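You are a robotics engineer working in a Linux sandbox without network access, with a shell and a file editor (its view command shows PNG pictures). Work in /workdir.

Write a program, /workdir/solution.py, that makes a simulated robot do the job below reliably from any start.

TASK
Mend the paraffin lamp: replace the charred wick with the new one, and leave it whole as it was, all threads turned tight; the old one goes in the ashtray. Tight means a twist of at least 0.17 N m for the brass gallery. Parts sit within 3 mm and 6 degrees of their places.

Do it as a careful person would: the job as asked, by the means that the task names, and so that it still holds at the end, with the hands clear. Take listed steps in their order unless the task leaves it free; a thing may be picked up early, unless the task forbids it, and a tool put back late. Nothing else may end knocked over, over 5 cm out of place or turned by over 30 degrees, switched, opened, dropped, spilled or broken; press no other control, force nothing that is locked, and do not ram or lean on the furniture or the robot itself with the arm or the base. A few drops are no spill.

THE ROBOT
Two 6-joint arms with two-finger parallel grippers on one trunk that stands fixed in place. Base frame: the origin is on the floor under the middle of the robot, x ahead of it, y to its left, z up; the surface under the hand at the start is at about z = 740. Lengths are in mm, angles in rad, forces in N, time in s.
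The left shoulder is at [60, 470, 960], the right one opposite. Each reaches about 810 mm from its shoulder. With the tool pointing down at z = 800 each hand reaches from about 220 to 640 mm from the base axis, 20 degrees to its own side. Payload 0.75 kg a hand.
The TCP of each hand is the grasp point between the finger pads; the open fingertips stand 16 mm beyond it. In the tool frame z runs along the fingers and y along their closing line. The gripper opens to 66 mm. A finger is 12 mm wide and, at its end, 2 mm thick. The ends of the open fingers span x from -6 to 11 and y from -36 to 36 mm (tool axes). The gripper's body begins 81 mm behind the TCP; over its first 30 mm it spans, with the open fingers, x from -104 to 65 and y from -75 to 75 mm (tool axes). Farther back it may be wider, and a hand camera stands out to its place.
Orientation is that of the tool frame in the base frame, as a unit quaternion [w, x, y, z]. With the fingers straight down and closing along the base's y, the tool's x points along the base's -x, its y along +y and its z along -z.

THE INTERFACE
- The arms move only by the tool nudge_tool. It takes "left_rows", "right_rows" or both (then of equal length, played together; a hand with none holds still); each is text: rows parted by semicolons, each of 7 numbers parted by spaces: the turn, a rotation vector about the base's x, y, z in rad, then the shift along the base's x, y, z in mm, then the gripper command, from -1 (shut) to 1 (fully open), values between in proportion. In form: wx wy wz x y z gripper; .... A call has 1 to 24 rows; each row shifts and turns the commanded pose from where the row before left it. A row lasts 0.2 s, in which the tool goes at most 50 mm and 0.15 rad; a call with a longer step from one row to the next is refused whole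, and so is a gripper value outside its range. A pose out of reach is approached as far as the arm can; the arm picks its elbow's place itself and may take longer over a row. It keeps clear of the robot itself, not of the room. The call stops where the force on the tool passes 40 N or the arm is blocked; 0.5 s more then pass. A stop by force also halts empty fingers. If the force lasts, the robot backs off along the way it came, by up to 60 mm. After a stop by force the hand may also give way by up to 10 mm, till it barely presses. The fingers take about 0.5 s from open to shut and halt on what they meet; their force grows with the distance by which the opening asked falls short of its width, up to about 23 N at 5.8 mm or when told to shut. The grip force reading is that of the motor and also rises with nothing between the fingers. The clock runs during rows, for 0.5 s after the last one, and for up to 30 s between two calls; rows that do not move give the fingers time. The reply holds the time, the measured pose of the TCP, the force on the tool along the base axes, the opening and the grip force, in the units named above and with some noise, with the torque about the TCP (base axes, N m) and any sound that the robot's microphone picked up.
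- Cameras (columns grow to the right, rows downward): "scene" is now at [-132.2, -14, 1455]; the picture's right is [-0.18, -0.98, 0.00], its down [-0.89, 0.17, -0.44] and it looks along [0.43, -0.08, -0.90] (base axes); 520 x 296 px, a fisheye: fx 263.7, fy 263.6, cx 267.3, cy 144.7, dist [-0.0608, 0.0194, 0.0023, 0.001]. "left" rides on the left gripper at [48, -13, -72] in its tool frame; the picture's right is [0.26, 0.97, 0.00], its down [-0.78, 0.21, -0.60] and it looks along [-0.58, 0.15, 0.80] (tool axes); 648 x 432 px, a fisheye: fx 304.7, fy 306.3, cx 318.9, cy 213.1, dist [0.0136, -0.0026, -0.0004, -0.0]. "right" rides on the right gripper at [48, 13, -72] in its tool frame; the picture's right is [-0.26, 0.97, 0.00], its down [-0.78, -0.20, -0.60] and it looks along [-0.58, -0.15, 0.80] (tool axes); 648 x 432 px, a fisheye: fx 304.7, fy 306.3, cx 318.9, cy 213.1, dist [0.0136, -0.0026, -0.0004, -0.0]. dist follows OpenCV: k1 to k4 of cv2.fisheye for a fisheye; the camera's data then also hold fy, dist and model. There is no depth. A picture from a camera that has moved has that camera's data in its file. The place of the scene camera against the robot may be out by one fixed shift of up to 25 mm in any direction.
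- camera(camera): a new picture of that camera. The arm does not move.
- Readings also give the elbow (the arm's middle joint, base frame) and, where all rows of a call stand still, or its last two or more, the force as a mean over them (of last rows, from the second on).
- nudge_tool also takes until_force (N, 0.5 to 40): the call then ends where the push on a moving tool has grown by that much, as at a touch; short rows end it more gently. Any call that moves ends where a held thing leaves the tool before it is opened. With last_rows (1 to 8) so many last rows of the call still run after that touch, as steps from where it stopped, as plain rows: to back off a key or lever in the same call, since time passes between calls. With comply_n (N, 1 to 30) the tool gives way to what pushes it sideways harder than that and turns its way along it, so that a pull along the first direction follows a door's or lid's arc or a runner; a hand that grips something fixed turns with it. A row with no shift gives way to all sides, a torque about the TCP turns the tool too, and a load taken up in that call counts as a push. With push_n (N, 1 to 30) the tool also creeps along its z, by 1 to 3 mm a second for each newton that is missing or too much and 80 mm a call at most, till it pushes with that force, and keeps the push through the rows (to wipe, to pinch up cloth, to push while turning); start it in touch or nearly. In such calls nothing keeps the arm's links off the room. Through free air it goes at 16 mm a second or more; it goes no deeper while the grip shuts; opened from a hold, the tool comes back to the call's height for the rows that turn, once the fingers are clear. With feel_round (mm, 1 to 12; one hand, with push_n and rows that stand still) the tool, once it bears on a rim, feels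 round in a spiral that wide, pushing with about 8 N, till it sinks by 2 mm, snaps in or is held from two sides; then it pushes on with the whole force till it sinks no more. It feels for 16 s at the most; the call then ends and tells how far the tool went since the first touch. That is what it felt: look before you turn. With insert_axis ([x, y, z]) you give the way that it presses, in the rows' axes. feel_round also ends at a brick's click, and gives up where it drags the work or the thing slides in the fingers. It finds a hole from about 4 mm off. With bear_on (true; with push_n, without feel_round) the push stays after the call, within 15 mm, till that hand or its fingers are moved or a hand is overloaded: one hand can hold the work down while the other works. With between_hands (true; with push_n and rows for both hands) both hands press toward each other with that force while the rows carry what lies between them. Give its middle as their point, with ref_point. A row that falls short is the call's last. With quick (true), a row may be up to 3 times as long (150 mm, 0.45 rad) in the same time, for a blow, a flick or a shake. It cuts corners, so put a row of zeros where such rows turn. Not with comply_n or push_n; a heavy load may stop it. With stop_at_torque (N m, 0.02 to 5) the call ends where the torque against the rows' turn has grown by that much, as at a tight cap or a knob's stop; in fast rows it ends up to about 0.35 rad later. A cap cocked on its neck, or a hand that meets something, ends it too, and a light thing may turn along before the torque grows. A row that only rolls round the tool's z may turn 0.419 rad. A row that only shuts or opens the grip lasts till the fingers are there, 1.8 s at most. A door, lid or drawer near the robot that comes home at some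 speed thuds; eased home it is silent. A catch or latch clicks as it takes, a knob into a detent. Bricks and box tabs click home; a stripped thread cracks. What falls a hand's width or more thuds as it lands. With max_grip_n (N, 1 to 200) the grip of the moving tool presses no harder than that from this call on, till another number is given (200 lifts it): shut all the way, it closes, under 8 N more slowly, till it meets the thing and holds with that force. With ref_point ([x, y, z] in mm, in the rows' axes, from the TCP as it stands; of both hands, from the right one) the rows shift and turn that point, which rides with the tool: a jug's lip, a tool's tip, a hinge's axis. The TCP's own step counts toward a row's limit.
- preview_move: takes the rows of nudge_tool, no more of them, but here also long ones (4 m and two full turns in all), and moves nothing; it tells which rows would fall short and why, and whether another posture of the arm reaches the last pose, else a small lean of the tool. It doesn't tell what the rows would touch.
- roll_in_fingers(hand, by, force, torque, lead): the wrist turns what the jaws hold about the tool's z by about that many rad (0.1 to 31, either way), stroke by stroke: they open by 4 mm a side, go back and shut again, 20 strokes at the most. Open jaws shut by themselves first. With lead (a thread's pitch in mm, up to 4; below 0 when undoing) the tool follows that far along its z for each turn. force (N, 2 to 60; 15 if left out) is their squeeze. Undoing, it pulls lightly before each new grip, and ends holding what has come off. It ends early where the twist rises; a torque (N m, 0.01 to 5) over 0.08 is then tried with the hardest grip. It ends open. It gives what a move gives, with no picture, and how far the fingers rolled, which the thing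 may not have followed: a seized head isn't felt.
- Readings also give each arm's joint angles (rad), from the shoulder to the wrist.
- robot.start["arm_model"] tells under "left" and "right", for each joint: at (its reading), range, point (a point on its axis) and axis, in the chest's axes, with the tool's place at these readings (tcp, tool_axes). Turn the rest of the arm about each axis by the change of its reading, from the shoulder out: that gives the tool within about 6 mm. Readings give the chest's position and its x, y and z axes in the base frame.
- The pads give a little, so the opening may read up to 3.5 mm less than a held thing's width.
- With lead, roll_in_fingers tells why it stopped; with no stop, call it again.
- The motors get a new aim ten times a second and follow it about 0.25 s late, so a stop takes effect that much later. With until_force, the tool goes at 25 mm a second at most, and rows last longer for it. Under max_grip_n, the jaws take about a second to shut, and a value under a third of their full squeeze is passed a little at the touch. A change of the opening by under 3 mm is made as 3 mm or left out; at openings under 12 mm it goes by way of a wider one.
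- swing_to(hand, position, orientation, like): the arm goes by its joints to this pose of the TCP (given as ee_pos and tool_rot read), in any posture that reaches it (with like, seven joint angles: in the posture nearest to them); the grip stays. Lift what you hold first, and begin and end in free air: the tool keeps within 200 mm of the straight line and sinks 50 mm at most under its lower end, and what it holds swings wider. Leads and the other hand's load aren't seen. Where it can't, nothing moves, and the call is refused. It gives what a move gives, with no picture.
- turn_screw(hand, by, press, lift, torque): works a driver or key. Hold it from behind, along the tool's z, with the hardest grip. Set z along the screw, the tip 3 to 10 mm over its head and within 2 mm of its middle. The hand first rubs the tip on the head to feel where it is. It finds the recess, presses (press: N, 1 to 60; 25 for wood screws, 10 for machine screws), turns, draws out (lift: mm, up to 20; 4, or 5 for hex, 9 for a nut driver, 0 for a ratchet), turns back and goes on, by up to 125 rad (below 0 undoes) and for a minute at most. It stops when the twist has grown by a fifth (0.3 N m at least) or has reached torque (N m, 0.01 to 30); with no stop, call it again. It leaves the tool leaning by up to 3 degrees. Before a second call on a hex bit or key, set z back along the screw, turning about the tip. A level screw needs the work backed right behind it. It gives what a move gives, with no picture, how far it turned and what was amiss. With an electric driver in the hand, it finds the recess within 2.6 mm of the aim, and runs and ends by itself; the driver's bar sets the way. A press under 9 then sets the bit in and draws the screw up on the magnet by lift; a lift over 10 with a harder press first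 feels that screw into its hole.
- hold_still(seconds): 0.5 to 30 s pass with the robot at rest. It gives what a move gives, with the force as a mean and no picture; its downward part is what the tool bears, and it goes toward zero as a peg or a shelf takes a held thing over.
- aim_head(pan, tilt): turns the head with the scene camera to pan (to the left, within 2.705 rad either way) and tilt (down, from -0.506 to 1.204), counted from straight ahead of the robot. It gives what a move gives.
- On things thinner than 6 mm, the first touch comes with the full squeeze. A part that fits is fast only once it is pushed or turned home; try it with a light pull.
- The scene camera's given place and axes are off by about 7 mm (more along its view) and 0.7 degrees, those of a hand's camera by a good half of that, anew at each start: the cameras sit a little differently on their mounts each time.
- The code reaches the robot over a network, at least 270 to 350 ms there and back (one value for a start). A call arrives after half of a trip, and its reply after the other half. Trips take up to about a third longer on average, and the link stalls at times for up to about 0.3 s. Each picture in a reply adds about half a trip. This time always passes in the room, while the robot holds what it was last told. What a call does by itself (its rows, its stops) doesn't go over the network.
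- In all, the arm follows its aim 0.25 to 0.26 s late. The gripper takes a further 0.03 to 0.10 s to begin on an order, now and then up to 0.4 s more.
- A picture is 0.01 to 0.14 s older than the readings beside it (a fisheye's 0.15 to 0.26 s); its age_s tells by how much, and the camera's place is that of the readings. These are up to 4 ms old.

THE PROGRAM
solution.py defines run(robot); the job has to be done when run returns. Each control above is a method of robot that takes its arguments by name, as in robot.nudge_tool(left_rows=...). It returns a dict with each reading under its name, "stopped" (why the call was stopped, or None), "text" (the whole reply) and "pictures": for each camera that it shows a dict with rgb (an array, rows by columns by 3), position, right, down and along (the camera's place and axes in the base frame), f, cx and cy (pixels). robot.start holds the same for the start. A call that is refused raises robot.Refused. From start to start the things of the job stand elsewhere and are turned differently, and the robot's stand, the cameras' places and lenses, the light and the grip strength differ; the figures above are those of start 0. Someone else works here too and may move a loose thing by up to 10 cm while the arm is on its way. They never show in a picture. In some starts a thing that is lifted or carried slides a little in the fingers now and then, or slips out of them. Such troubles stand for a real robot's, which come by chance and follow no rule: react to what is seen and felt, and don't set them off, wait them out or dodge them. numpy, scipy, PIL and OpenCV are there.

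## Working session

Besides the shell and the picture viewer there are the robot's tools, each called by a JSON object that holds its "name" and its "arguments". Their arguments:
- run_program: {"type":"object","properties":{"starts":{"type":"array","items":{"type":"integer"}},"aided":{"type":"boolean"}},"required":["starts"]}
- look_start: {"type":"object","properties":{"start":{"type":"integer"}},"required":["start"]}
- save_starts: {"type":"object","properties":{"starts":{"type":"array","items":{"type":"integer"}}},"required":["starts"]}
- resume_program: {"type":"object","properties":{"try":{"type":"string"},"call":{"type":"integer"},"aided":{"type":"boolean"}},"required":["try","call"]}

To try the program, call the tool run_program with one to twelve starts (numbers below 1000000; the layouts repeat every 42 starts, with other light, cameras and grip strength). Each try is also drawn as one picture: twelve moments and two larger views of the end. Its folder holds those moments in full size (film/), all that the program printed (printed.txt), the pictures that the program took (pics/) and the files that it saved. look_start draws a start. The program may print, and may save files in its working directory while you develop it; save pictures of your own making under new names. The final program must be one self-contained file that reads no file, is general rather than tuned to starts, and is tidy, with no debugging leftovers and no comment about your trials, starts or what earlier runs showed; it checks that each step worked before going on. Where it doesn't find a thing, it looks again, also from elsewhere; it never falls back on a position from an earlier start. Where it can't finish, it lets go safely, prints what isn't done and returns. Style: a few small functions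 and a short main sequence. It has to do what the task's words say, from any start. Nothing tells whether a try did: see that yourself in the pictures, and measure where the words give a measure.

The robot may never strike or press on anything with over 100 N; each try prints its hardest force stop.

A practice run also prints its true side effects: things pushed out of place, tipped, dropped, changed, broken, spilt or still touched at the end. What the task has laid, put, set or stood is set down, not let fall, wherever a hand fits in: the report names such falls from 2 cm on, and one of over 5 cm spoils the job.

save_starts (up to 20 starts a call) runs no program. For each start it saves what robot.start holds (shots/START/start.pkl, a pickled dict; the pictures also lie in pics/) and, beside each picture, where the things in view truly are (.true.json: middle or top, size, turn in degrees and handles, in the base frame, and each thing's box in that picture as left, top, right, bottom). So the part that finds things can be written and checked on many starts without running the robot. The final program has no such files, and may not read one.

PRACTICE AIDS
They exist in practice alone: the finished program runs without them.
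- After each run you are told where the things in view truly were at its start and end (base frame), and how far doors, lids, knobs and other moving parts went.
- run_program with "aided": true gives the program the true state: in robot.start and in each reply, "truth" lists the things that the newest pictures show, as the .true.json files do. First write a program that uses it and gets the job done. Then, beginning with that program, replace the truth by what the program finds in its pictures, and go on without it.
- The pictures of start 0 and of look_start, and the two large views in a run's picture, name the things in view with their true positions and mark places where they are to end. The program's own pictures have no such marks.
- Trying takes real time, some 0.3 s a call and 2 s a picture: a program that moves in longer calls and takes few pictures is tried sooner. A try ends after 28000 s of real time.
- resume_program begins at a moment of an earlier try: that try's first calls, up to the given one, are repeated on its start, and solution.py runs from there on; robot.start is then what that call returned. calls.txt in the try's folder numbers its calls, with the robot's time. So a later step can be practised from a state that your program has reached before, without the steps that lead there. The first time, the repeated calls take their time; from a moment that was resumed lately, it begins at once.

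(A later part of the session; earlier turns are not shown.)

```bash
cd /workdir && cat src/c_parts.py && cat t64.py && timeout 500 python t64.py 'runs/040_*'
```

```text
# ---------------------------------------------------------------- the lamp's parts

WICK = Round((0, 0, 0), (6.6, 0, 0), (7.6, 2, 0), (7.7, 21, 1), (12.3, 21, 1), (12.4, 29.3, 1),
             (6.7, 29.5, 1), (6.4, 41, 1), (0, 41, 0))
CONE = Round((19.3, 0, 1), (19.3, 2.4, 1), (16.1, 2.4, 1), (16.2, 16.6, 0), (11.2, 27.1, 1),
             (8.1, 27.1, 1), (8.1, 20, 0), (0, 20, 0), (0, 0, 0))
GALLERY = Round((25.8, 0, 1), (25.8, 36.6, 1), (23.7, 36.6, 1), (23, 22.6, 1), (17.1, 22.8, 1),
                (18.5, 20.5, 0), (21.4, 19, 0), (21.3, 0, 1))
CHIMNEY = Round((0, 0, 0), (21.5, 0, 1), (21.5, 14, 0), (24, 23, 0), (27.4, 33, 0), (27.4, 40, 0),
                (23.2, 53, 0), (18.3, 64, 0), (17, 70.5, 0), (23, 70.5, 0), (23, 73.5, 1),
                (16.8, 73.5, -1), (16.7, 110.4, 1), (14.2, 110.4, -1), (14.2, 104, 0), (0, 104, 0),
                glass=True)
SHADE = Round((60, 0, 0), (59.3, 2.5, 1), (57.4, 7.2, 1), (50.7, 21.8, 0), (40.3, 31, 0),
              (23.6, 43.7, 1), (23.6, 60.7, 1), (18.4, 60.7, 1), (18.4, 30, 0), (0, 30, 0),
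              (0, 0, 0))
BOWL = [(0, 0, 0), (60, 0, 0), (60, 6, 0), (25, 14, 0), (35, 18, 0), (42, 22.3, 0), (48.6, 26.8, 0),
        (51.4, 30.6, 0), (54.2, 36.7, 0), (54.4, 45.5, 0), (51.6, 52, 0), (47.8, 58.6, 0),
        (43.5, 61.7, 0), (34.8, 65.4, 0), (25.6, 67.6, 1), (25.9, 75.4, 1)]
NECK = [*BOWL, (19.8, 75.4, 1), (19.8, 92, 1)]

# The lamp as it grows; the glass is left out.
FONT = Round(*NECK, (9.6, 92, 1), (8.5, 90, 0), (0, 70, 0))
WITH_WICK = Round(*NECK, *WICK.top(4, 71))
WITH_CONE = Round(*NECK[:-1], *CONE.top(1, 92)[:-1])
WITH_GALLERY = Round(*BOWL, *GALLERY.top(1, 76.2)[:2], (23.7, 100, 0), (0, 100, 0))
LAMP = Round(*BOWL, (25.8, 112.8, 0), (0.1, 112.8, 0), (0.1, 135.5, 0), *SHADE.top(0, 135.5)[:-1])

# What is only to be kept clear of.
ASHTRAY, POST = cylinder(53, 18), cylinder(12, 24)


import re,glob,sys,numpy as np
np.set_printoptions(precision=1,suppress=True)
for f in sorted(sum((glob.glob(a+'/trace.txt') for a in sys.argv[1:]),[])):
    T={}; on=False; rows=[]; feel=0; err=None; fit=None
    for l in open(f):
        m=re.search(r'truth (.*?) \[(.*?)\] yaw (\S+) tilt (\S+)',l)
        if m: T[m[1]]=np.r_[eval(m[2]),float(m[4])]
        if 'step 11' in l: on=True; ch0=T['glass chimney']-T['brass gallery']
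        if not on: continue
        feel+='feel_in' in l
        m=re.search(r'\] lower \[(.*?)\] (\S+) \[(.*?)\]',l)
        if m:
            e=np.array(m[1].split(),float); s=T['opal shade']
            if 955<s[2]<990: rows.append(np.r_[(s-T['glass chimney'])[:2],(s-T['glass chimney'])[:2]-e[:2],s[3]])
    if rows:
        R=np.array(rows); g=T['brass gallery']; c=T['glass chimney']; s=T['opal shade']
        print(f[5:-10].ljust(14),'lamp',g[:2],'chim0',ch0[:2],'entry',R[-1,:2],'bias',R[:,2:4].mean(0),'tilt',R[-1,4],'feel',feel,'| end chim',(c-g)[:2],'shade',(s-g)[:2],'%.1f'%np.hypot(*(s-g)[:2]))
040_start114   lamp [470. 180.] chim0 [ 1. -1.] entry [-2.  0.] bias [-0.9  0.3] tilt 0.0 feel 0 | end chim [ 1. -1.] shade [ 1. -1.] 1.4
040_start117   lamp [471.  85.] chim0 [0. 1.] entry [0. 0.] bias [-0.3 -0.1] tilt 1.0 feel 0 | end chim [0. 1.] shade [0. 1.] 1.0
040_start119   lamp [470.  80.] chim0 [-1.  1.] entry [0. 0.] bias [-0.3 -0.8] tilt 1.0 feel 0 | end chim [-1.  1.] shade [-2.  1.] 2.2
040_start120   lamp [470. 130.] chim0 [ 1. -1.] entry [-1. -1.] bias [-0.2 -1.2] tilt 0.0 feel 0 | end chim [ 1. -1.] shade [ 1. -3.] 3.2
040_start123   lamp [470. 130.] chim0 [-1.  0.] entry [-1.  1.] bias [-0.5  1. ] tilt 0.0 feel 0 | end chim [-1. -1.] shade [-2. -1.] 2.2
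040_start124   lamp [470. 180.] chim0 [ 1. -1.] entry [-1.  0.] bias [-0.6 -0.2] tilt 1.0 feel 0 | end chim [ 1. -1.] shade [ 0. -1.] 1.0
040_start16    lamp [470.  80.] chim0 [ 0. -1.] entry [0. 1.] bias [-0.2  0. ] tilt 1.0 feel 0 | end chim [ 0. -1.] shade [ 0. -2.] 2.0
040_start33    lamp [470.  80.] chim0 [0. 0.] entry [1. 1.] bias [-0.1  0.4] tilt 1.0 feel 0 | end chim [-1.  1.] shade [0. 1.] 1.0
040_start35    lamp [470.  79.] chim0 [1. 1.] entry [-1.  0.] bias [-1.1 -0.3] tilt 0.0 feel 0 | end chim [0. 1.] shade [0. 1.] 1.0
040_start39    lamp [468. 130.] chim0 [ 0. -1.] entry [-1.  0.] bias [-0.6  0.1] tilt 0.0 feel 0 | end chim [ 0. -1.] shade [-2. -2.] 2.8
040_start4     lamp [466.  80.] chim0 [-1.  0.] entry [0. 1.] bias [0.1 0.8] tilt 0.0 feel 0 | end chim [-1.  0.] shade [-2.  0.] 2.0
040_start81    lamp [470. 130.] chim0 [ 0. -2.] entry [-1.  0.] bias [-0.7  0. ] tilt 0.0 feel 0 | end chim [ 0. -2.] shade [-1. -3.] 3.2
```

```bash
cd /workdir && cat src/b_see.py && cat dev.py mk.sh
```

```text
# ---------------------------------------------------------------- seeing

def contrast(change, glass):
    """How strong an edge a change of tones is.  Glass shows by the yellow that it takes away."""
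    return 3 * (-change[..., 2]).clip(0) if glass else norm(change, axis=-1)


class View:
    """A fisheye picture, the camera's pose, and the (shape, pose) pairs that block its sight."""

    def __init__(self, picture, camera=None, screens=()):
        axes = [picture[k] for k in ("right", "down", "along")]
        self.camera = frame(picture["position"], axes) if camera is None else camera
        self.screens = [(shape, place) for shape, place in screens if not shape.glass]
        self.focal = np.float32([picture["f"], picture["fy"]])
        self.centre = np.float32([picture["cx"], picture["cy"]])
        self.lens = np.float32([*picture["dist"][::-1], 1])
        self.rgb = np.asarray(picture["rgb"], np.float32)
        red, green, blue = np.moveaxis(16 * np.sqrt(self.rgb + 4), -1, 0)
        tones = [(red + green + blue) / 3, red - green, (red + green - 2 * blue) / 1.7]
        self.tones = cv2.GaussianBlur(np.dstack(tones), (0, 0), 0.8)
        self.size, self.maps = np.array(self.rgb.shape[1::-1]), {}
        self.heeded = np.ones(self.rgb.shape[:2], np.uint8)

    def image(self, x, y, z):
        """The columns and rows of points in the camera's frame."""
        off = np.sqrt(x * x + y * y) + 1e-9
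        angle = np.arctan2(off, z)
        scale = angle * np.polyval(self.lens, angle * angle) / off
        return x * scale * self.focal[0] + self.centre[0], y * scale * self.focal[1] + self.centre[1]

    def project(self, points):
        return np.stack(self.image(*carry(inv(self.camera), points).T), -1)

    def index(self, columns, rows):
        """Where these pixels are in an array of the picture."""
        return tuple(np.clip(v + 0.5, 0, n - 1).astype(int) for v, n in zip((rows, columns), self.rgb.shape))

    def ignore(self, shape, place):
        """Pay no heed to the pixels that show this."""
        pixels = self.project(self.outline(shape, place, 3.0)[0]).astype(np.int32)
        if len(pixels):
            cv2.fillConvexPoly(self.heeded, cv2.convexHull(pixels), 0)
            cv2.polylines(self.heeded, [cv2.convexHull(pixels)], True, 0, 7)

    def shows(self, points):
        """Which points lie in the heeded part of the picture, and behind no screen."""
        pixels = self.project(points)
        seen = ((pixels > 4) & (pixels < self.size - 5)).all(1) & (self.heeded[self.index(*pixels.T)] > 0)
        seen &= norm(pixels - self.centre, axis=1) < 1.08 * self.focal[0]
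        for shape, place in self.screens:
            seen &= ~shape.hides(carry(inv(place), points), (inv(place) @ self.camera)[:3, 3])
        return seen

    def outline(self, shape, place, pixel_pitch):
        """The shape's outline in the base frame: its points, and each a little farther on."""
        eye = (inv(place) @ self.camera)[:3, 3]
        distance = norm(eye - (0, 0, shape.height / 2))
        points, ways = shape.outline(eye, pixel_pitch * distance / self.focal[0])
        return carry(place, points), carry(place, points + 0.1 * ways)

    def normals(self, points, onward):
        pixels = self.project(points)
        way = self.project(onward) - pixels
        return pixels, way[..., ::-1] * (1, -1) / (norm(way, axis=-1, keepdims=True) + 1e-12)

    def edges(self, pixels, normals, window, glass):
        """Offset along the normal and strength of the likeliest edge at each pixel."""
        offsets = np.arange(-2 * window - 1.5, 2 * window + 1.6, 0.5)
        lines = pixels[:, None] + normals[:, None] * offsets[:, None]
        aside = (normals[:, ::-1] * (1, -1))[:, None]
        tones = sum(cv2.remap(self.tones, (lines + k * aside).astype(np.float32), None,
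                              cv2.INTER_LINEAR, borderMode=cv2.BORDER_REPLICATE)
                    for k in (-1.2, 0, 1.2)) / 3
        slope = contrast(tones[:, 2:] - tones[:, :-2], glass)
        low, middle, high = slope[:, :-2], slope[:, 1:-1], slope[:, 2:]
        merit = ((middle >= low) & (middle > high)) * np.sqrt(middle)
        merit *= np.exp(-0.5 * (offsets[2:-2] / window) ** 2)
        best = np.arange(len(pixels)), merit.argmax(1)
        shift = 0.25 * (low - high)[best] / np.minimum((low - 2 * middle + high)[best], -1e-6)
        found = merit[best] > 0
        return offsets[2:-2][best[1]] + found * shift, found * middle[best]

    def edge_maps(self, blur, glass):
        """How much of an edge there is near each pixel, for directions 22.5 degrees apart."""
        if (blur, glass) not in self.maps:
            gx, gy = (cv2.Sobel(self.tones, -1, *d, scale=1 / 8) for d in ((1, 0), (0, 1)))
            angles = np.arange(16 if glass else 8, dtype=np.float32) * np.float32(np.pi / 8)
            slopes = np.array([contrast(gx * np.cos(a) + gy * np.sin(a), glass) for a in angles])
            slopes = (slopes - np.maximum(np.roll(slopes, 4, 0), np.roll(slopes, -4, 0))).clip(0)
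            self.maps[blur, glass] = np.array([
                cv2.GaussianBlur(m, (0, 0), blur) - 0.7 * cv2.blur(m, (int(5 * blur) * 2 + 9,) * 2)
                for m in self.heeded * slopes / (slopes + 5)])
        return self.maps[blur, glass]

    def rate(self, shape, place, shifts, blur):
        """How near to edges the shape's outline lies, at each of these small shifts of its place."""
        maps, (points, onward) = self.edge_maps(blur, shape.glass), self.outline(shape, place, 4.0)
        seen = self.shows(points)
        normals = self.normals(points[seen], onward[seen])[1]
        turns = np.round(np.arctan2(normals[:, 1], normals[:, 0]) * 8 / np.pi).astype(int) % len(maps)
        points, shifts = np.float32(carry(inv(self.camera), points[seen])), np.float32(shifts @ self.camera[:3, :3])
        sums = [maps[(turns, *self.index(*self.image(*map(np.add.outer, some.T, points.T))))].sum(1)
                for some in np.array_split(shifts, 1 + len(shifts) // 150)]
        return np.concatenate(sums) / max(seen.sum(), 0.7 * len(seen), 1)

    def paleness(self, shape, place):
        """The share of the outline that has less yellow within it than there is round about."""
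        points, onward = self.outline(shape, place, 3.0)
        pixels, normals = (values[self.shows(points)] for values in self.normals(points, onward))
        normals *= self.focal[0] / norm((place - self.camera)[:3, 3])
        within, about = (np.divide(*self.tones[self.index(*(pixels + mm * normals).T)].T[::-2]) for mm in (8, -4))
        return np.mean(within < 0.8 * np.median(about))

    def colours(self, points):
        return self.rgb[self.index(*self.project(points).T)]


class Fit:
    """A shape's pose fitted to the edges in one or more views, from a guess with a covariance.
    support is the share of its visible outline that lies on edges; sure: more than chance gives."""

    def __init__(self, views, shape, guess, doubt, window=4.0):
        self.place, prior = guess, inv(doubt)
        for width in np.r_[np.geomspace(window, 1.0, 8), 1.0, 1.0]:
            rows = [self.measure(view, shape, width) for view in views]
            slopes, offsets, strengths = (np.concatenate(column) for column in zip(*rows))
            weights = np.clip(strengths / 8, 0, 1) ** 2 / (1 + (2 * offsets / width) ** 2) ** 2
            weights /= width ** 2
            self.information = slopes.T @ (slopes * weights[:, None])
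            pull = slopes.T @ (weights * offsets) - prior @ step_between(guess, self.place)
            self.place = moved(self.place, np.linalg.solve(self.information + prior, pull))
        self.count = max(len(offsets), 40)
        hits = np.clip((strengths - 2) / 4, 0, 1) * np.exp(-(offsets / (1.4 if shape.glass else 0.9)) ** 2)
        if shape.glass:
            hits *= np.clip((50 - strengths) / 20, 0, 1)        # its edges are never strong
        self.support = hits.sum() / self.count
        self.sure = self.support > 0.28 + 1.6 / np.sqrt(self.count)
        if shape.glass and tilt_of(self.place) > 60 and self.support > 0.25:      # then they are faint
            self.sure = self.count > 90 and views[0].paleness(shape, self.place) > 0.5

    def measure(self, view, shape, width):
        points, onward = view.outline(shape, self.place, 3.0)
        seen = view.shows(points)
        if not seen.any():
            return np.zeros((0, 6)), np.zeros(0), np.zeros(0)
        points = points[seen]
        pixels, normals = view.normals(points, onward[seen])
        slope = np.stack([((view.project(points + 0.01 * axis) - pixels) * normals).sum(1) / 0.01
                          for axis in np.eye(3)], 1)
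        slopes = np.c_[slope, np.cross(points - self.place[:3, 3], slope)]
        return (slopes, *view.edges(pixels, normals, width, shape.glass))


def search(views, shape, guesses, shifts, doubt, blur=1.5, tries=3):
    """Fits from the likeliest of these shifts of the guesses, the best one first."""
    scores = np.zeros((len(guesses), len(shifts)))
    cells = np.unique(np.round(shifts[:, :2] / 40), axis=0, return_inverse=True)[1].ravel()
    for view, cell in product(views, range(cells.max() + 1)):
        near = shifts[cells == cell]
        scores[:, cells == cell] += [view.rate(shape, pose(near.mean(0)) @ guess, near - near.mean(0), blur)
                                     for guess in guesses]
    fits = []
    spacing = 2.5 * blur * norm(guesses[0][:3, 3] - views[0].camera[:3, 3]) / views[0].focal[0]
    for _ in range(tries):
        k, best = np.unravel_index(scores.argmax(), scores.shape)
        fits.append(Fit(views, shape, pose(shifts[best]) @ guesses[k], doubt, 2 * blur))
        scores[k, norm(shifts - shifts[best], axis=1) < spacing] = -np.inf
    return sorted(fits, key=lambda fit: (fit.sure, fit.support), reverse=True)


def seek(view, shape, place, reach=140):
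    """Where the shape stands, at about this place or else within reach of it, or None."""
    for shifts, blur in ((grid(8, 1.2, np.arange(-4, 5, 2)), 2), (grid(reach, 2.5), 2.5)):
        fit = search([view], shape, [place], shifts, spread(3, 2, 1), blur)[0]
        if fit.sure:
            return fit.place
    return None


def seek_askew(view, shape, place, scope=1, sink=9):
    """How the shape sits at about this place, where it may be cocked, or None.  scope widens the
    search; the shape can't be more than sink mm lower."""
    shifts = grid(6 + 3 * scope, 1 + scope / 4, np.arange(1 - sink, 7 + 7 * scope, 2))
    cocked = [place @ pose(turn=turn) for turn in grid(0.25 * scope, 0.1)]
    fits = [fit for guesses, tilt in (([place], 1), (cocked, 2))
            for fit in search([view], shape, guesses, shifts, spread(3, 3, tilt), 2, 3 * scope)
            if fit.sure and fit.place[2, 3] > place[2, 3] - sink]
    return max(fits, key=lambda fit: fit.support).place if fits else None


def scan(view, shape, points, tilt=0):
    """The best fit of the shape at any of these points of the board, standing or lying at this tilt."""
    bearings = np.linspace(0, 2 * np.pi, int(0.6 * shape.height) if tilt else 1, endpoint=False)
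    guesses = [shape.laid(points.mean(0), tilt, bearing) for bearing in bearings]
    doubt, tries = (spread(3, 2, 4), 30) if tilt else (spread(3, 2, 1), 8)
    return search([view], shape, guesses, points - points.mean(0), doubt, 2, tries)[0]


def find_blue(view, near, reach):
    """The middle of the blue ashtray, if it is to be seen within reach of near."""
    line = np.arange(-reach - 60, reach + 61, 3.0)
    points = np.stack(np.meshgrid(line, line, 12), -1).reshape(-1, 3) + near
    red, _, blue = view.colours(points).T
    votes = view.shows(points) * np.where(blue > 1.4 * red + 12, 1.0, -1.0)
    disc = cv2.getStructuringElement(cv2.MORPH_ELLIPSE, (37, 37))
    scores = cv2.filter2D(votes.reshape(len(line), -1), -1, disc / disc.sum(),
                          borderType=cv2.BORDER_CONSTANT)
    return points[scores.argmax()] - (0, 0, 12) if scores.max() > 0.3 else None




# ======== development harness ========
import pickle as _pk, time as _time, traceback as _tb, sys as _sys, base64 as _b64
np.set_printoptions(precision=1,suppress=True,linewidth=200)
_LOG=[]; _N=[0]; _SHOTS=[]; _VIEWS=[]; _STATES={}; _TRUTH={}
_RES=_pk.loads(_b64.b64decode(_RESUME)) if '_RESUME' in globals() else None
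if _RES: _RES.update(globals().get('_PATCH',{})); _N[0]=_RES['n']
_SKIP=('left_','right_','chest','head','t:','taken','stops so far','left joints allow','right joints allow')
class _Rec:
    def __init__(s,r): s._r=r; s.start=r.start; s.Refused=r.Refused; _LOG.append(('start',{},r.start))
    def __getattr__(s,name):
        def f(**k):
            r=getattr(s._r,name)(**k); _N[0]+=1; _LOG.append((name,k,{**r,'n':_N[0],'pictures':{c:{a:b for a,b in p.items() if a!='rgb'} for c,p in r.get('pictures',{}).items()}}))
            t=r.get('truth')
            if t:
                for x in (t['things'] if isinstance(t,dict) else t):
                    key=(x.get('centre'),x.get('yaw'),x.get('tilt'))
                    if 'centre' in x and x['name'] not in ('lamp board','lamp leaflet') and _TRUTH.get(x['name'])!=key:
                        _TRUTH[x['name']]=key; print('      [%d] truth %s %s yaw %s tilt %s foot %s'%(_N[0],x['name'],*key,x['foot_top_z'][0]))
            extra=[l for l in r['text'].split('\n') if not l.startswith(_SKIP)]
            if r.get('stopped') or extra: print('   [%d] !! %s stopped=%s %s'%(_N[0],name,r.get('stopped'),extra))
            return r
        return f
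def _now(): return [r['t'] for _,_,r in _LOG if 't' in r][-1]
def _name(shape):
    for k,v in globals().items():
        if v is shape: return k
    return type(shape).__name__
def _overlay(view,shape,place,tag,s=2):
    im=cv2.resize(view.rgb.astype(np.uint8),None,fx=s,fy=s,interpolation=cv2.INTER_CUBIC)
    P,_=view.outline(shape,place,3.5); v=view.shows(P); U=view.project(P)
    for u,k in zip(U,v): cv2.circle(im,tuple(np.clip(np.round((u+.5)*s-.5),-999,9999).astype(int)),1,(0,255,255) if k else (255,0,255),-1)
    if len(U):
        a=np.clip(U.min(0)-25,0,view.size-30).astype(int)*s; b=np.clip(U.max(0)+25,30,view.size).astype(int)*s; im=im[a[1]:b[1],a[0]:b[0]]
    if view.size[0]>600: im=im[::-1,::-1]
    k=400/max(im.shape[:2]); im=cv2.resize(im,None,fx=k,fy=k,interpolation=cv2.INTER_AREA if k<1 else cv2.INTER_CUBIC)
    cv2.putText(im,tag,(2,12),0,.45,(0,0,0),3); cv2.putText(im,tag,(2,12),0,.45,(255,255,255),1); _SHOTS.append((tag,cv2.imencode('.jpg',im[:,:,::-1])[1]))
_search=search
def search(views,shape,guesses,shifts,doubt,*a,**k):
    t=_time.process_time(); F=_search(views,shape,guesses,shifts,doubt,*a,**k); n=_name(shape); f=F[0]; g=guesses[len(guesses)//2]
    other=max([x.support for x in F if norm((x.place-f.place)[:3,3])>2]+[0])
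    print('   [%d] fit %s at %s d=%s tilt %.1f sup %.2f/%.2f n %d (%.1fs)'%(_N[0],n,f.place[:3,3],f.place[:3,3]-g[:3,3],tilt_of(f.place),f.support,other,f.count,_time.process_time()-t))
    v=views[-1]; _VIEWS.append(dict(n=_N[0],shape=n,camera=v.camera,screens=[(_name(s),getattr(s,'gap',[0,0])[1]*2,p) for s,p in v.screens],guesses=guesses,nshifts=len(shifts),place=f.place,support=f.support,pic={a:b for a,b in getattr(v,'picture',{}).items() if a!='rgb'}))
    _overlay(v,shape,f.place,'%d %s %.2f'%(_N[0],n,f.support)); return F
_find_blue=find_blue
def find_blue(view,near,reach):
    p=_find_blue(view,near,reach); print('   [%d] blue'%_N[0],p)
    _overlay(view,Round((0,0,0),(50,0,1),(50,18,1),(0,18,0)),pose(near if p is None else p),'%d blue'%_N[0]); return p
def _state(h,tag=''):
    T=h.tool; r=h.reply
    print('   [%d] %s foot %s z %s j6 %.3f w %.1f F %s T %s'%(_N[0],tag,h.foot(T),T[:3,2]*57.3,h.joints[5],h.opening,r[h.side+'_ft_force'],r[h.side+'_torque']))
def _cal(h,b,n): print('cal',h.side,'off',np.degrees(h.offsets),'mount',b.x[6:12]*[1,1,1,57.3,57.3,57.3],'lamp',b.x[12:],'n',n,'cost %.1f'%b.cost)
_view=Hand.view
def _v(h,p,t):
    v=_view(h,p,t); v.picture=p; return v
Hand.view=_v
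def _twists(t,w): print('   twists turned %.1f'%t,' '.join('%.2f'%x for x in w))
def _mishap(j): print('   [%d] MISHAP t=%.0f'%(_N[0],_now())); j.robot.camera(camera='scene'); j.hand.picture()
def _trace(h,e,b): print('      [%d] lower'%_N[0],e,round(b,1),h.reply[h.side+'_ft_force'])
def _parts(j): return [j.old_wick,j.new_wick,*j.covers]
def _save(j):
    h=j.hand; P=_parts(j)
    _STATES[_N[0]]=dict(n=_N[0],step=_STEP[0],hands=[{k:getattr(h,k) for k in ('side','calibrated','offsets','mount','grip','hold','command','adrift','zero','points','axes','end')} for h in (j.hand,j.other)],
        job={k:v for k,v in vars(j).items() if isinstance(v,(np.ndarray,int,float))},stack=[P.index(p) for p in j.stack],held=P.index(h.load) if h.load in P else None,parts=[(p.place,p.leans) for p in P])
    _STATES[_N[0]]=_pk.loads(_pk.dumps(_STATES[_N[0]]))
def _load(j,s):
    P=_parts(j); [(vars(h).update(d),h.read(j.robot.start)) for h,d in zip((j.hand,j.other),s['hands'])]; vars(j).update(s['job']); j.stack=[P[i] for i in s['stack']]; j.hand.load=None if s['held'] is None else P[s['held']]
    for p,(a,b) in zip(P,s['parts']): p.place=a
    if 'screwed' not in s['job']: j.screwed=j.gallery in j.stack
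_STEP=[0]; _DEPTH=[0]
def _step(name):
    f=getattr(Job,name)
    def g(j,*a):
        if _DEPTH[0]: return f(j,*a)
        _STEP[0]+=1
        if _RES and _STEP[0]<_RES['step']: return
        if _RES and _STEP[0]==_RES['step']:
            _load(j,_RES)
            if '_instead' in globals(): _DEPTH[0]=1; _instead(j); _DEPTH[0]=0
        print('== [%d] t=%.0f step %d %s %s'%(_N[0],_now(),_STEP[0],name,a[1].name if a else '')); _save(j); _DEPTH[0]=1
        try: f(j,*a)
        finally: _DEPTH[0]=0
    setattr(Job,name,g)
for _n in ('get_ready','attempt'): _step(_n)
def _after(cls,name,save=False):
    f=getattr(cls,name)
    def g(s,*a,**k):
        if save: _save(s)
        h=getattr(s,'hand',s); was=h.hold; r=f(s,*a,**k); _state(h,name+(' -> %.1f'%r if isinstance(r,float) else ''))
        if name=='sight_load': print('      hold',h.hold[:3,3],h.hold[:3,2]*57.3,'change',(inv(was)@h.hold)[:3,3],'%.1f'%tilt_of(inv(was)@h.hold))
        return r
    g.__name__=name; setattr(cls,name,g)
for _n in ('lower','feel_in'): _after(Hand,_n)
for _n in ('shut_on','travel','sight_load','comes_off'): _after(Job,_n)
for _n in ('screw_on','put_on','park','throw_away','recover','straddle'): _after(Job,_n,True)
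_run=run
def run(robot):
    t0=_time.time(); r=_Rec(robot); out=_sys.stdout; _sys.stdout=open('trace.txt','w')
    if _RES: r.start={**robot.start,**r.hold_still(seconds=.5),'arm_model':robot.start['arm_model']}
    try: _run(r)
    except SystemExit: print('EXIT')
    except Exception: _tb.print_exc(file=_sys.stdout); print('CRASH')
    finally:
        print('real time %.0f cpu %.0f sim %.0f'%(_time.time()-t0,_time.process_time(),_now()))
        _LOG[0]=('start',{},{k:v for k,v in robot.start.items() if k!='pictures'})
        for o,n in ((_LOG,'log'),(_VIEWS,'views'),(_SHOTS,'shots'),(_STATES,'states')): _pk.dump(o,open(n+'.pkl','wb'))
        _sys.stdout.close(); _sys.stdout=out; print(''.join([l for l in open('trace.txt') if l.startswith(('the ','there ','CRASH','EXIT','real','Stopped'))][-8:]))
#!/bin/bash
# mk.sh [RUN CALL [extra.py]] : development build
cat src/a_geo.py src/b_see.py src/c_parts.py src/d_hand.py src/e_job.py > solution.py
if [ -n "$1" ]; then python - $1 $2 >> solution.py <<'P'
import sys,pickle,base64
s=pickle.load(open(sys.argv[1]+'/states.pkl','rb'))[int(sys.argv[2])]
print('\n_RESUME=%r'%base64.b64encode(pickle.dumps(s)))
P
fi
[ -n "$3" ] && cat $3 >> solution.py
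cat dev.py >> solution.py; python -c "import solution"
```

```bash
cd /workdir && cat t65.py; echo ------; cat fits.py; echo -----; cat src/a_geo.py | sed -n 60,220p; grep -n "step 10" -A200 runs/040_start120/trace.txt | grep -v " lower \[" | cut -c1-200 | head -70
```

```text
from t43 import *
np.set_printoptions(precision=1,suppress=True)
j=prep('runs/040_start123',368); P='runs/039_start123/pics/%03d_left.json'; ims=[]; h=j.hand
print('lamp',j.lamp[:3,3])
def rep(n,w,S,f): 
    print(n,_n(S),f.place[:3,3],'top',carry(f.place,(0,0,S.height)),'tilt %.1f sup %.2f n %d'%(tilt_of(f.place),f.support,f.count),f.sure); ims.append(show(w,S,f.place,3,15,'%d %.2f'%(n,f.support)))
_n=lambda S:[k for k,v in globals().items() if v is S][0]
w=viewof(j,P%392,32)
rep(392,w,WITH_GALLERY,search([w],WITH_GALLERY,[j.lamp],grid(8,1.2,np.arange(-4,5,2)),spread(3,2,1),2)[0])
w=viewof(j,P%409,66); goal=raised(j.lamp,99)
shifts=grid(9,1.25,np.arange(-8,14,2))
for G,t in (([goal],1),([goal@pose(turn=turn) for turn in grid(.25,.1)],2)):
    F=search([w],CHIMNEY,G,shifts,spread(3,3,t),2,3); rep(409,w,CHIMNEY,F[0]); print('   others',[(carry(f.place,(0,0,110.4)),round(f.support,2)) for f in F[1:]])
rep(409,w,WITH_GALLERY,search([w],WITH_GALLERY,[j.lamp],grid(8,1.2,np.arange(-4,5,2)),spread(3,2,1),2)[0])
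for n in (424,426,444,446,493,496,514,516):
    w=viewof(j,P%n,45.8); hold=j.covers[3].holds()[1]
    piv=[h.tool@pose(TIP,(0,a,0))@pose(-TIP)@hold for a in np.radians(np.arange(-16,17,2))]
    sh=np.array([*product(np.arange(-8,8.1,.8),[0],range(-5,14))])
    f=search([w],SHADE,piv,sh@h.tool[:3,:3].T,spread(3,3,3),2.5)[0]; H=inv(h.tool)@f.place
    if n in (426,446,496,516): rep(n,w,SHADE,f); print('    hold',H[:3,3],H[:3,2]*57.3)
    else:
        w.screens.append((SHADE,f.place)); rep(n,w,WITH_GALLERY,search([w],WITH_GALLERY,[j.lamp],grid(8,1.2,np.arange(-4,5,2)),spread(3,2,1),2)[0])
mont(ims,6,'v/a.png')
------
import sys,pickle,cv2,numpy as np
from mont import mont
S=pickle.load(open(sys.argv[1]+'/shots.pkl','rb')); sel=sys.argv[2] if len(sys.argv)>2 else ''
if ':' in sel: a,b=map(int,sel.split(':')); S=[s for s in S if a<=int(s[0].split()[0])<=b]
elif sel: S=[s for s in S if any(x in s[0] for x in sel.split(','))]
mont([cv2.imdecode(b,1)[:,:,::-1] for t,b in S][:18],min(6,len(S)),'v/a.png',float(sys.argv[3]) if len(sys.argv)>3 else .8); print(len(S))
-----
    return pose((0, 0, height)) @ start


def upright(place):
    return pose(place[:3, 3])


def apart(one, other):
    """The distance between two poses, seen from above."""
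    return norm((one - other)[:2, 3])


def carry(by, points):
    return np.asarray(points) @ by[:3, :3].T + by[:3, 3]


def tilt_of(place):
    return np.degrees(np.arccos(np.clip(place[2, 2], -1, 1)))


def spread(across, up, tilt):
    """Covariance of a pose step, from its deviations in mm and degrees."""
    return np.diag(np.r_[across, across, up, np.radians([tilt] * 3)] ** 2)


def grid(reach, pitch, heights=(0,)):
    line = np.arange(-(reach // pitch), reach // pitch + 1) * pitch
    points = np.stack(np.meshgrid(line, line, heights), -1).reshape(-1, 3).astype(float)
    return points[norm(points[:, :2], axis=1) <= reach]


# ---------------------------------------------------------------- shapes

class Round:
    """A body of revolution.  Its profile lists (radius, height, edge) up the outside and down the
    inside; edge is 1 where a rim shows, and -1 where glass lies outward of that rim."""

    def __init__(self, *profile, glass=False):
        self.profile, self.glass = np.array(profile, float), glass
        self.radius, self.height = self.profile[:, :2].max(0)
        filled = np.zeros((int(self.height * 4) + 17, int(self.radius * 4) + 9), np.uint8)
        cv2.fillPoly(filled, [np.round((self.profile[:, :2] + (0, 2)) * 4).astype(np.int32)], 1)
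        self.filled = cv2.erode(filled, np.ones((4, 4)), borderType=cv2.BORDER_REPLICATE) > 0

    def hides(self, points, eye):
        """Which of the points the body hides from the eye."""
        length = norm(eye - points, axis=1, keepdims=True)
        way = (eye - points) / length
        size = np.hypot(self.radius, self.height / 2)
        nearest = (((0, 0, self.height / 2) - points) * way).sum(1, keepdims=True)
        along = np.clip(nearest + np.arange(-size, size, 0.7), 1.0, length)
        x, y, z = np.moveaxis(points[:, None] + way[:, None] * along[..., None], -1, 0)
        row = np.clip(z * 4 + 8.5, 0, self.filled.shape[0] - 1).astype(int)
        column = np.clip(np.hypot(x, y) * 4 + 0.5, 0, self.filled.shape[1] - 1).astype(int)
        return self.filled[row, column].any(1)

    def outline(self, eye, pitch):
        """Points and directions of the rims and contours that the eye sees."""
        corners = self.profile[:, :2]
        sides = np.roll(corners, -1, 0) - corners
        lengths = norm(sides, axis=1)
        sides = sides / lengths[:, None]
        away, bearing = np.hypot(eye[0], eye[1]) + 1e-6, np.arctan2(eye[1], eye[0])
        rows = []
        for i, (r, z, edge) in enumerate(self.profile):
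            angles = np.linspace(0, 2 * np.pi, int(2 * np.pi * r / pitch), endpoint=False)
            before, after = (dz * (away * np.cos(angles) - r) > dr * (eye[2] - z)
                             for dr, dz in (sides[i - 1], sides[i]))
            seen = (before != after) | (edge != 0) & (before | after)
            senses = np.where(before == after, edge, np.where(after, 1, -1))
            rows += [(r, z, a, 0, 0, sense) for a, sense in zip(angles[seen], senses[seen])]
            dr, dz = sides[i]
            if abs(dz) > 1e-3 and r + abs(dr) > 0 and abs(r + dr * (eye[2] - z) / dz) < away:
                angle = np.arccos((r + dr * (eye[2] - z) / dz) / away)
                count = int(lengths[i] / pitch + 0.6)
                rows += [(r + dr * s, z + dz * s, k * angle, k * dr, k * dz, 0) for k in (-1, 1)
                         for s in (np.arange(count) + 0.5) * lengths[i] / max(count, 1)]
        r, z, angle, dr, dz, rim = np.reshape(rows, (-1, 6)).T
        c, s = np.cos(angle + bearing), np.sin(angle + bearing)
        points, ways = np.c_[r * c, r * s, z], np.c_[dr * c - rim * s, dr * s + rim * c, dz]
        seen = ~self.hides(points, eye)
        return points[seen], ways[seen]

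    def pillars(self, place):
        """Upright cylinders that cover the body at this place: their tops' middles, and radii."""
        radii, heights = self.profile[:, :2].T
        rise = np.outer(radii, (0, 0, norm(place[:2, 2])))
        return place[:3, 3] + np.outer(heights, place[:3, 2]) + rise, radii

    def span(self, place):
        """How low and how high the body reaches at this place."""
        tops, radii = self.pillars(place)
        return (tops[:, 2] - 2 * radii * norm(place[:2, 2])).min(), tops[:, 2].max()

    def laid(self, point, tilt, bearing):
        """Its pose when it rests at the point, tipped by tilt degrees toward the bearing."""
        place = pose(turn=np.radians(tilt) * np.array([-np.sin(bearing), np.cos(bearing), 0]))
        return pose(point - np.r_[place[:2, 2] * self.height / 2, self.span(place)[0]]) @ place

    def top(self, first, height):
        """The profile from its first-th corner on, lifted by height, to be set on another."""
        return self.profile[first:] + (0, height, 0)


def cylinder(radius, height):
    return Round((0, 0, 0), (radius, 0, 0), (radius, height, 0), (0, height, 0))


class Fingers:
    """The two fingers at some opening, in the tool frame."""
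    glass, height = False, 0
    EDGES = np.array([[(-26.2, 6.9, -52), (-1.4, 0, 15.5)], [(-1.4, 0, 15.5), (8.5, 0.1, 15.5)],
                      [(8.2, 2, 15.5), (17.9, 23.3, -33)]])
    BLADE = ConvexHull(np.r_[EDGES.reshape(-1, 3), [(22, 6, -42), (-26, 30, -52), (22, 28, -42)]])
    ROOT = ConvexHull([(x, y, z) for y in (6, 33) for x, z in
                       ((-27, -52), (19, -36), (29, -49), (29, -58), (22, -90), (-22, -90))])

    def __init__(self, opening):
        self.gap = np.array([0, opening / 2, 0])

    def hides(self, points, eye):
        hidden = np.zeros(len(points), bool)
        for mirror in ((1, 1, 1), (1, -1, 1)):
            for planes in (self.BLADE.equations, self.ROOT.equations):
                a, b = ((p * mirror - self.gap) @ planes[:, :3].T + planes[:, 3] - 1.2
                        for p in (points, eye))
                cross = a / np.where(a == b, 1e-9, a - b)
                enter = np.where(b < a, cross, 0).max(1).clip(0)
                hidden |= enter < np.where(b >= a, cross, 1).min(1).clip(None, 1)
        return hidden

    def outline(self, eye, pitch):
        points, ways = [], []
        for mirror in ((1, 1, 1), (1, -1, 1)):
            for (a, b), count in zip((self.EDGES + self.gap) * mirror, (24, 5, 24)):
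                points += [a + (b - a) * s for s in np.linspace(0.1, 0.9, count)]
                ways += [(b - a) / norm(b - a)] * count
        return np.array(points), np.array(ways)


470:== [337] t=525 step 10 attempt chimney
471-   [338] travel foot [536.9 464.  883.1] z [  9.9   0.1 -56.4] j6 0.009 w 65.7 F [-0.1, 0.0, -0.9] T [-0.05, -0.09, -0.09]
472-   [339] fit CHIMNEY at [538.1 464.3 750.1] d=[ 1.3  0.9 -0.3] tilt 0.2 sup 0.68/0.00 n 366 (0.2s)
473-   [340] travel foot [538.8 463.1 880. ] z [  9.9  -0.2 -56.4] j6 0.005 w 65.7 F [3.1, -0.2, 0.8] T [0.02, 0.17, -0.04]
481-   [348] lower -> -1.1 foot [538.7 464.7 837.9] z [ 11.    0.3 -56.2] j6 0.007 w 65.7 F [-8.3, 0.2, -0.2] T [0.03, -0.14, 0.07]
482-   [348] straddle foot [538.7 464.7 837.9] z [ 11.    0.3 -56.2] j6 0.007 w 65.7 F [-8.3, 0.2, -0.2] T [0.03, -0.14, 0.07]
483-      [349] truth glass chimney [545.0, 464.0, 805.0] yaw -49.0 tilt 1 foot 749.0
484-   [349] shut_on foot [540.3 464.7 838.2] z [ 11.3   0.3 -56.2] j6 0.007 w 32.3 F [1.2, 0.8, -0.5] T [0.05, 0.14, 0.02]
485-      [350] truth glass chimney [545.0, 464.0, 831.0] yaw -49.0 tilt 0 foot 775.0
486-      [351] truth glass chimney [475.0, 132.0, 936.0] yaw -88.0 tilt 1 foot 880.0
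487-      [352] truth glass chimney [468.0, 128.0, 935.0] yaw -88.0 tilt 1 foot 879.0
488-   [352] travel foot [465.8 128.  878.9] z [  7.5  -6.3 -56.5] j6 0.002 w 31.9 F [6.1, -6.1, 0.5] T [0.14, 0.02, 0.1]
489-   [353] fit CHIMNEY at [464.  127.5 880.7] d=[-1.8 -0.5  1.7] tilt 1.4 sup 0.62/0.00 n 484 (0.3s)
490-   [353] sight_load foot [464.  127.5 880.7] z [  7.5  -6.3 -56.5] j6 0.002 w 31.9 F [6.1, -6.1, 0.5] T [0.14, 0.02, 0.1]
491-      hold [ 20.   -1.6 101. ] [-10.8   0.9 -56.3] change [-1.  -1.6  1.7] 1.3
492-   [353] fit WITH_GALLERY at [467.1 128.9 749.2] d=[-0.3 -0.7 -1.5] tilt 0.2 sup 0.55/0.27 n 305 (0.3s)
493-      [354] truth glass chimney [469.0, 128.0, 935.0] yaw -88.0 tilt 1 foot 879.0
495-      [355] truth glass chimney [470.0, 129.0, 935.0] yaw -88.0 tilt 1 foot 879.0
497-      [356] truth glass chimney [470.0, 128.0, 928.0] yaw -88.0 tilt 1 foot 873.0
499-      [357] truth glass chimney [470.0, 128.0, 923.0] yaw -88.0 tilt 1 foot 868.0
501-      [358] truth glass chimney [470.0, 129.0, 916.0] yaw -88.0 tilt 1 foot 861.0
503-      [359] truth glass chimney [470.0, 129.0, 911.0] yaw -88.0 tilt 1 foot 856.0
505-      [360] truth glass chimney [471.0, 129.0, 908.0] yaw -88.0 tilt 1 foot 853.0
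507-      [361] truth glass chimney [470.0, 129.0, 904.0] yaw -88.0 tilt 1 foot 849.0
510-      [363] truth glass chimney [471.0, 129.0, 903.0] yaw -88.0 tilt 0 foot 847.0
512-      [364] truth glass chimney [471.0, 129.0, 903.0] yaw -88.0 tilt 1 foot 847.0
514-   [366] lower -> 0.5 foot [468.8 128.2 848.7] z [  8.8  -6.8 -56.2] j6 0.002 w 31.9 F [3.2, -3.4, 2.3] T [0.14, 0.19, 0.07]
515-      [367] truth glass chimney [471.0, 129.0, 903.0] yaw -88.0 tilt 0 foot 848.0
516-   [369] fit CHIMNEY at [468.6 128.2 847.9] d=[ 1.5 -0.7 -0.3] tilt 0.1 sup 0.69/0.00 n 364 (0.3s)
517-   [369] fit CHIMNEY at [468.6 128.3 847.9] d=[ 1.5 -0.7 -0.3] tilt 0.1 sup 0.69/0.00 n 364 (0.4s)
518-   [369] put_on foot [471.7 126.9 983.7] z [  8.9  -6.8 -56.2] j6 0.000 w 66.1 F [-0.3, 0.1, -1.0] T [-0.09, -0.06, 0.07]
519-== [369] t=571 step 11 attempt shade
520-   [371] travel foot [376.5 451.4 842.9] z [ 14.6  -0.9 -55.4] j6 0.010 w 66.1 F [4.3, -1.0, -2.9] T [0.02, -0.11, 0.01]
521-   [372] fit SHADE at [376.8 452.6 748.7] d=[ 0.  -0.5 -0.4] tilt 0.1 sup 0.77/0.00 n 501 (0.3s)
522-   [373] travel foot [376.  454.3 827.1] z [ 14.9  -0.6 -55.3] j6 0.002 w 66.1 F [1.1, 0.8, -1.7] T [0.0, 0.03, -0.03]
529-   [380] lower -> -1.9 foot [377.8 451.4 794.1] z [ 15.5  -1.  -55.2] j6 -0.007 w 66.1 F [1.4, 1.2, -3.6] T [-0.03, -0.09, -0.02]
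530-   [380] straddle foot [377.8 451.4 794.1] z [ 15.5  -1.  -55.2] j6 -0.007 w 66.1 F [1.4, 1.2, -3.6] T [-0.03, -0.09, -0.02]
531-      [381] truth opal shade [382.0, 453.0, 780.0] yaw -53.0 tilt 0 foot 749.0
532-   [381] shut_on foot [378.9 453.6 795.1] z [ 15.8  -0.7 -55.1] j6 0.009 w 46.0 F [2.4, 2.2, 0.6] T [0.0, 0.17, -0.03]
533-      [382] truth opal shade [384.0, 453.0, 810.0] yaw -53.0 tilt 0 foot 780.0
534-      [383] truth opal shade [515.0, 334.0, 1011.0] yaw -90.0 tilt 2 foot 979.0
535-   [383] travel foot [510.1 334.5 978.8] z [ 10.4  -9.8 -55.5] j6 -0.469 w 46.0 F [-7.7, 2.0, -4.1] T [-0.1, -0.09, -0.01]
536-   [384] fit SHADE at [510.3 334.3 981.1] d=[ 0.2 -0.1  2.3] tilt 1.6 sup 0.72/0.00 n 588 (0.4s)
537-   [384] sight_load foot [510.3 334.3 981.1] z [ 10.4  -9.8 -55.5] j6 -0.469 w 46.0 F [-7.7, 2.0, -4.1] T [-0.1, -0.09, -0.01]
538-      hold [15.8 -0.  58.9] [-15.6   0.  -55.1] change [ 0.2 -0.   2.3] 0.8
539-   [384] fit WITH_GALLERY at [467.8 127.2 746.6] d=[ 0.7 -1.7 -2.6] tilt 0.1 sup 0.66/0.66 n 225 (0.2s)
540-      [385] truth opal shade [474.0, 130.0, 997.0] yaw -90.0 tilt 1 foot 966.0
541-      [386] truth opal shade [470.0, 128.0, 1000.0] yaw -90.0 tilt 0 foot 970.0
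542-   [386] travel foot [467.6 127.9 970.1] z [ 11.7  -9.8 -55.2] j6 0.000 w 46.0 F [6.0, -5.7, 2.2] T [0.02, 0.08, -0.05]
543-   [387] fit SHADE at [467.6 128.  970. ] d=[ 0.1  0.1 -0. ] tilt 0.4 sup 0.76/0.00 n 588 (0.4s)
544-   [387] sight_load foot [467.6 128.  970. ] z [ 11.7  -9.8 -55.2] j6 0.000 w 46.0 F [6.0, -5.7, 2.2] T [0.02, 0.08, -0.05]
545-      hold [15.8  0.1 58.9] [-15.6  -0.1 -55.1] change [ 0.   0.1 -0. ] 0.1
546-      [388] truth opal shade [470.0, 128.0, 995.0] yaw -90.0 tilt 1 foot 964.0
548-      [389] truth opal shade [470.0, 127.0, 986.0] yaw -90.0 tilt 0 foot 956.0
550-      [390] truth opal shade [471.0, 128.0, 980.0] yaw -90.0 tilt 0 foot 949.0
552-      [391] truth opal shade [471.0, 128.0, 974.0] yaw -90.0 tilt 1 foot 944.0
554-      [392] truth opal shade [470.0, 128.0, 969.0] yaw -90.0 tilt 0 foot 938.0
556-      [393] truth opal shade [470.0, 128.0, 962.0] yaw -90.0 tilt 0 foot 931.0
558-      [394] truth opal shade [470.0, 128.0, 959.0] yaw -90.0 tilt 0 foot 929.0
560-      [395] truth opal shade [470.0, 128.0, 955.0] yaw -90.0 tilt 0 foot 925.0
562-      [396] truth opal shade [471.0, 128.0, 951.0] yaw -90.0 tilt 0 foot 920.0
564-      [397] truth opal shade [470.0, 128.0, 944.0] yaw -90.0 tilt 0 foot 914.0
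566-      [398] truth opal shade [470.0, 128.0, 939.0] yaw -90.0 tilt 0 foot 908.0
568-      [399] truth opal shade [470.0, 128.0, 933.0] yaw -90.0 tilt 1 foot 902.0
570-      [400] truth opal shade [471.0, 128.0, 928.0] yaw -90.0 tilt 1 foot 897.0
572-      [401] truth opal shade [470.0, 129.0, 923.0] yaw -90.0 tilt 1 foot 892.0
574-      [402] truth opal shade [470.0, 129.0, 917.0] yaw -90.0 tilt 1 foot 887.0
576-      [403] truth opal shade [470.0, 128.0, 915.0] yaw -90.0 tilt 1 foot 885.0
579-      [405] truth opal shade [471.0, 128.0, 915.0] yaw -90.0 tilt 1 foot 884.0
581-      [407] truth opal shade [472.0, 127.0, 915.0] yaw -90.0 tilt 1 foot 884.0
```

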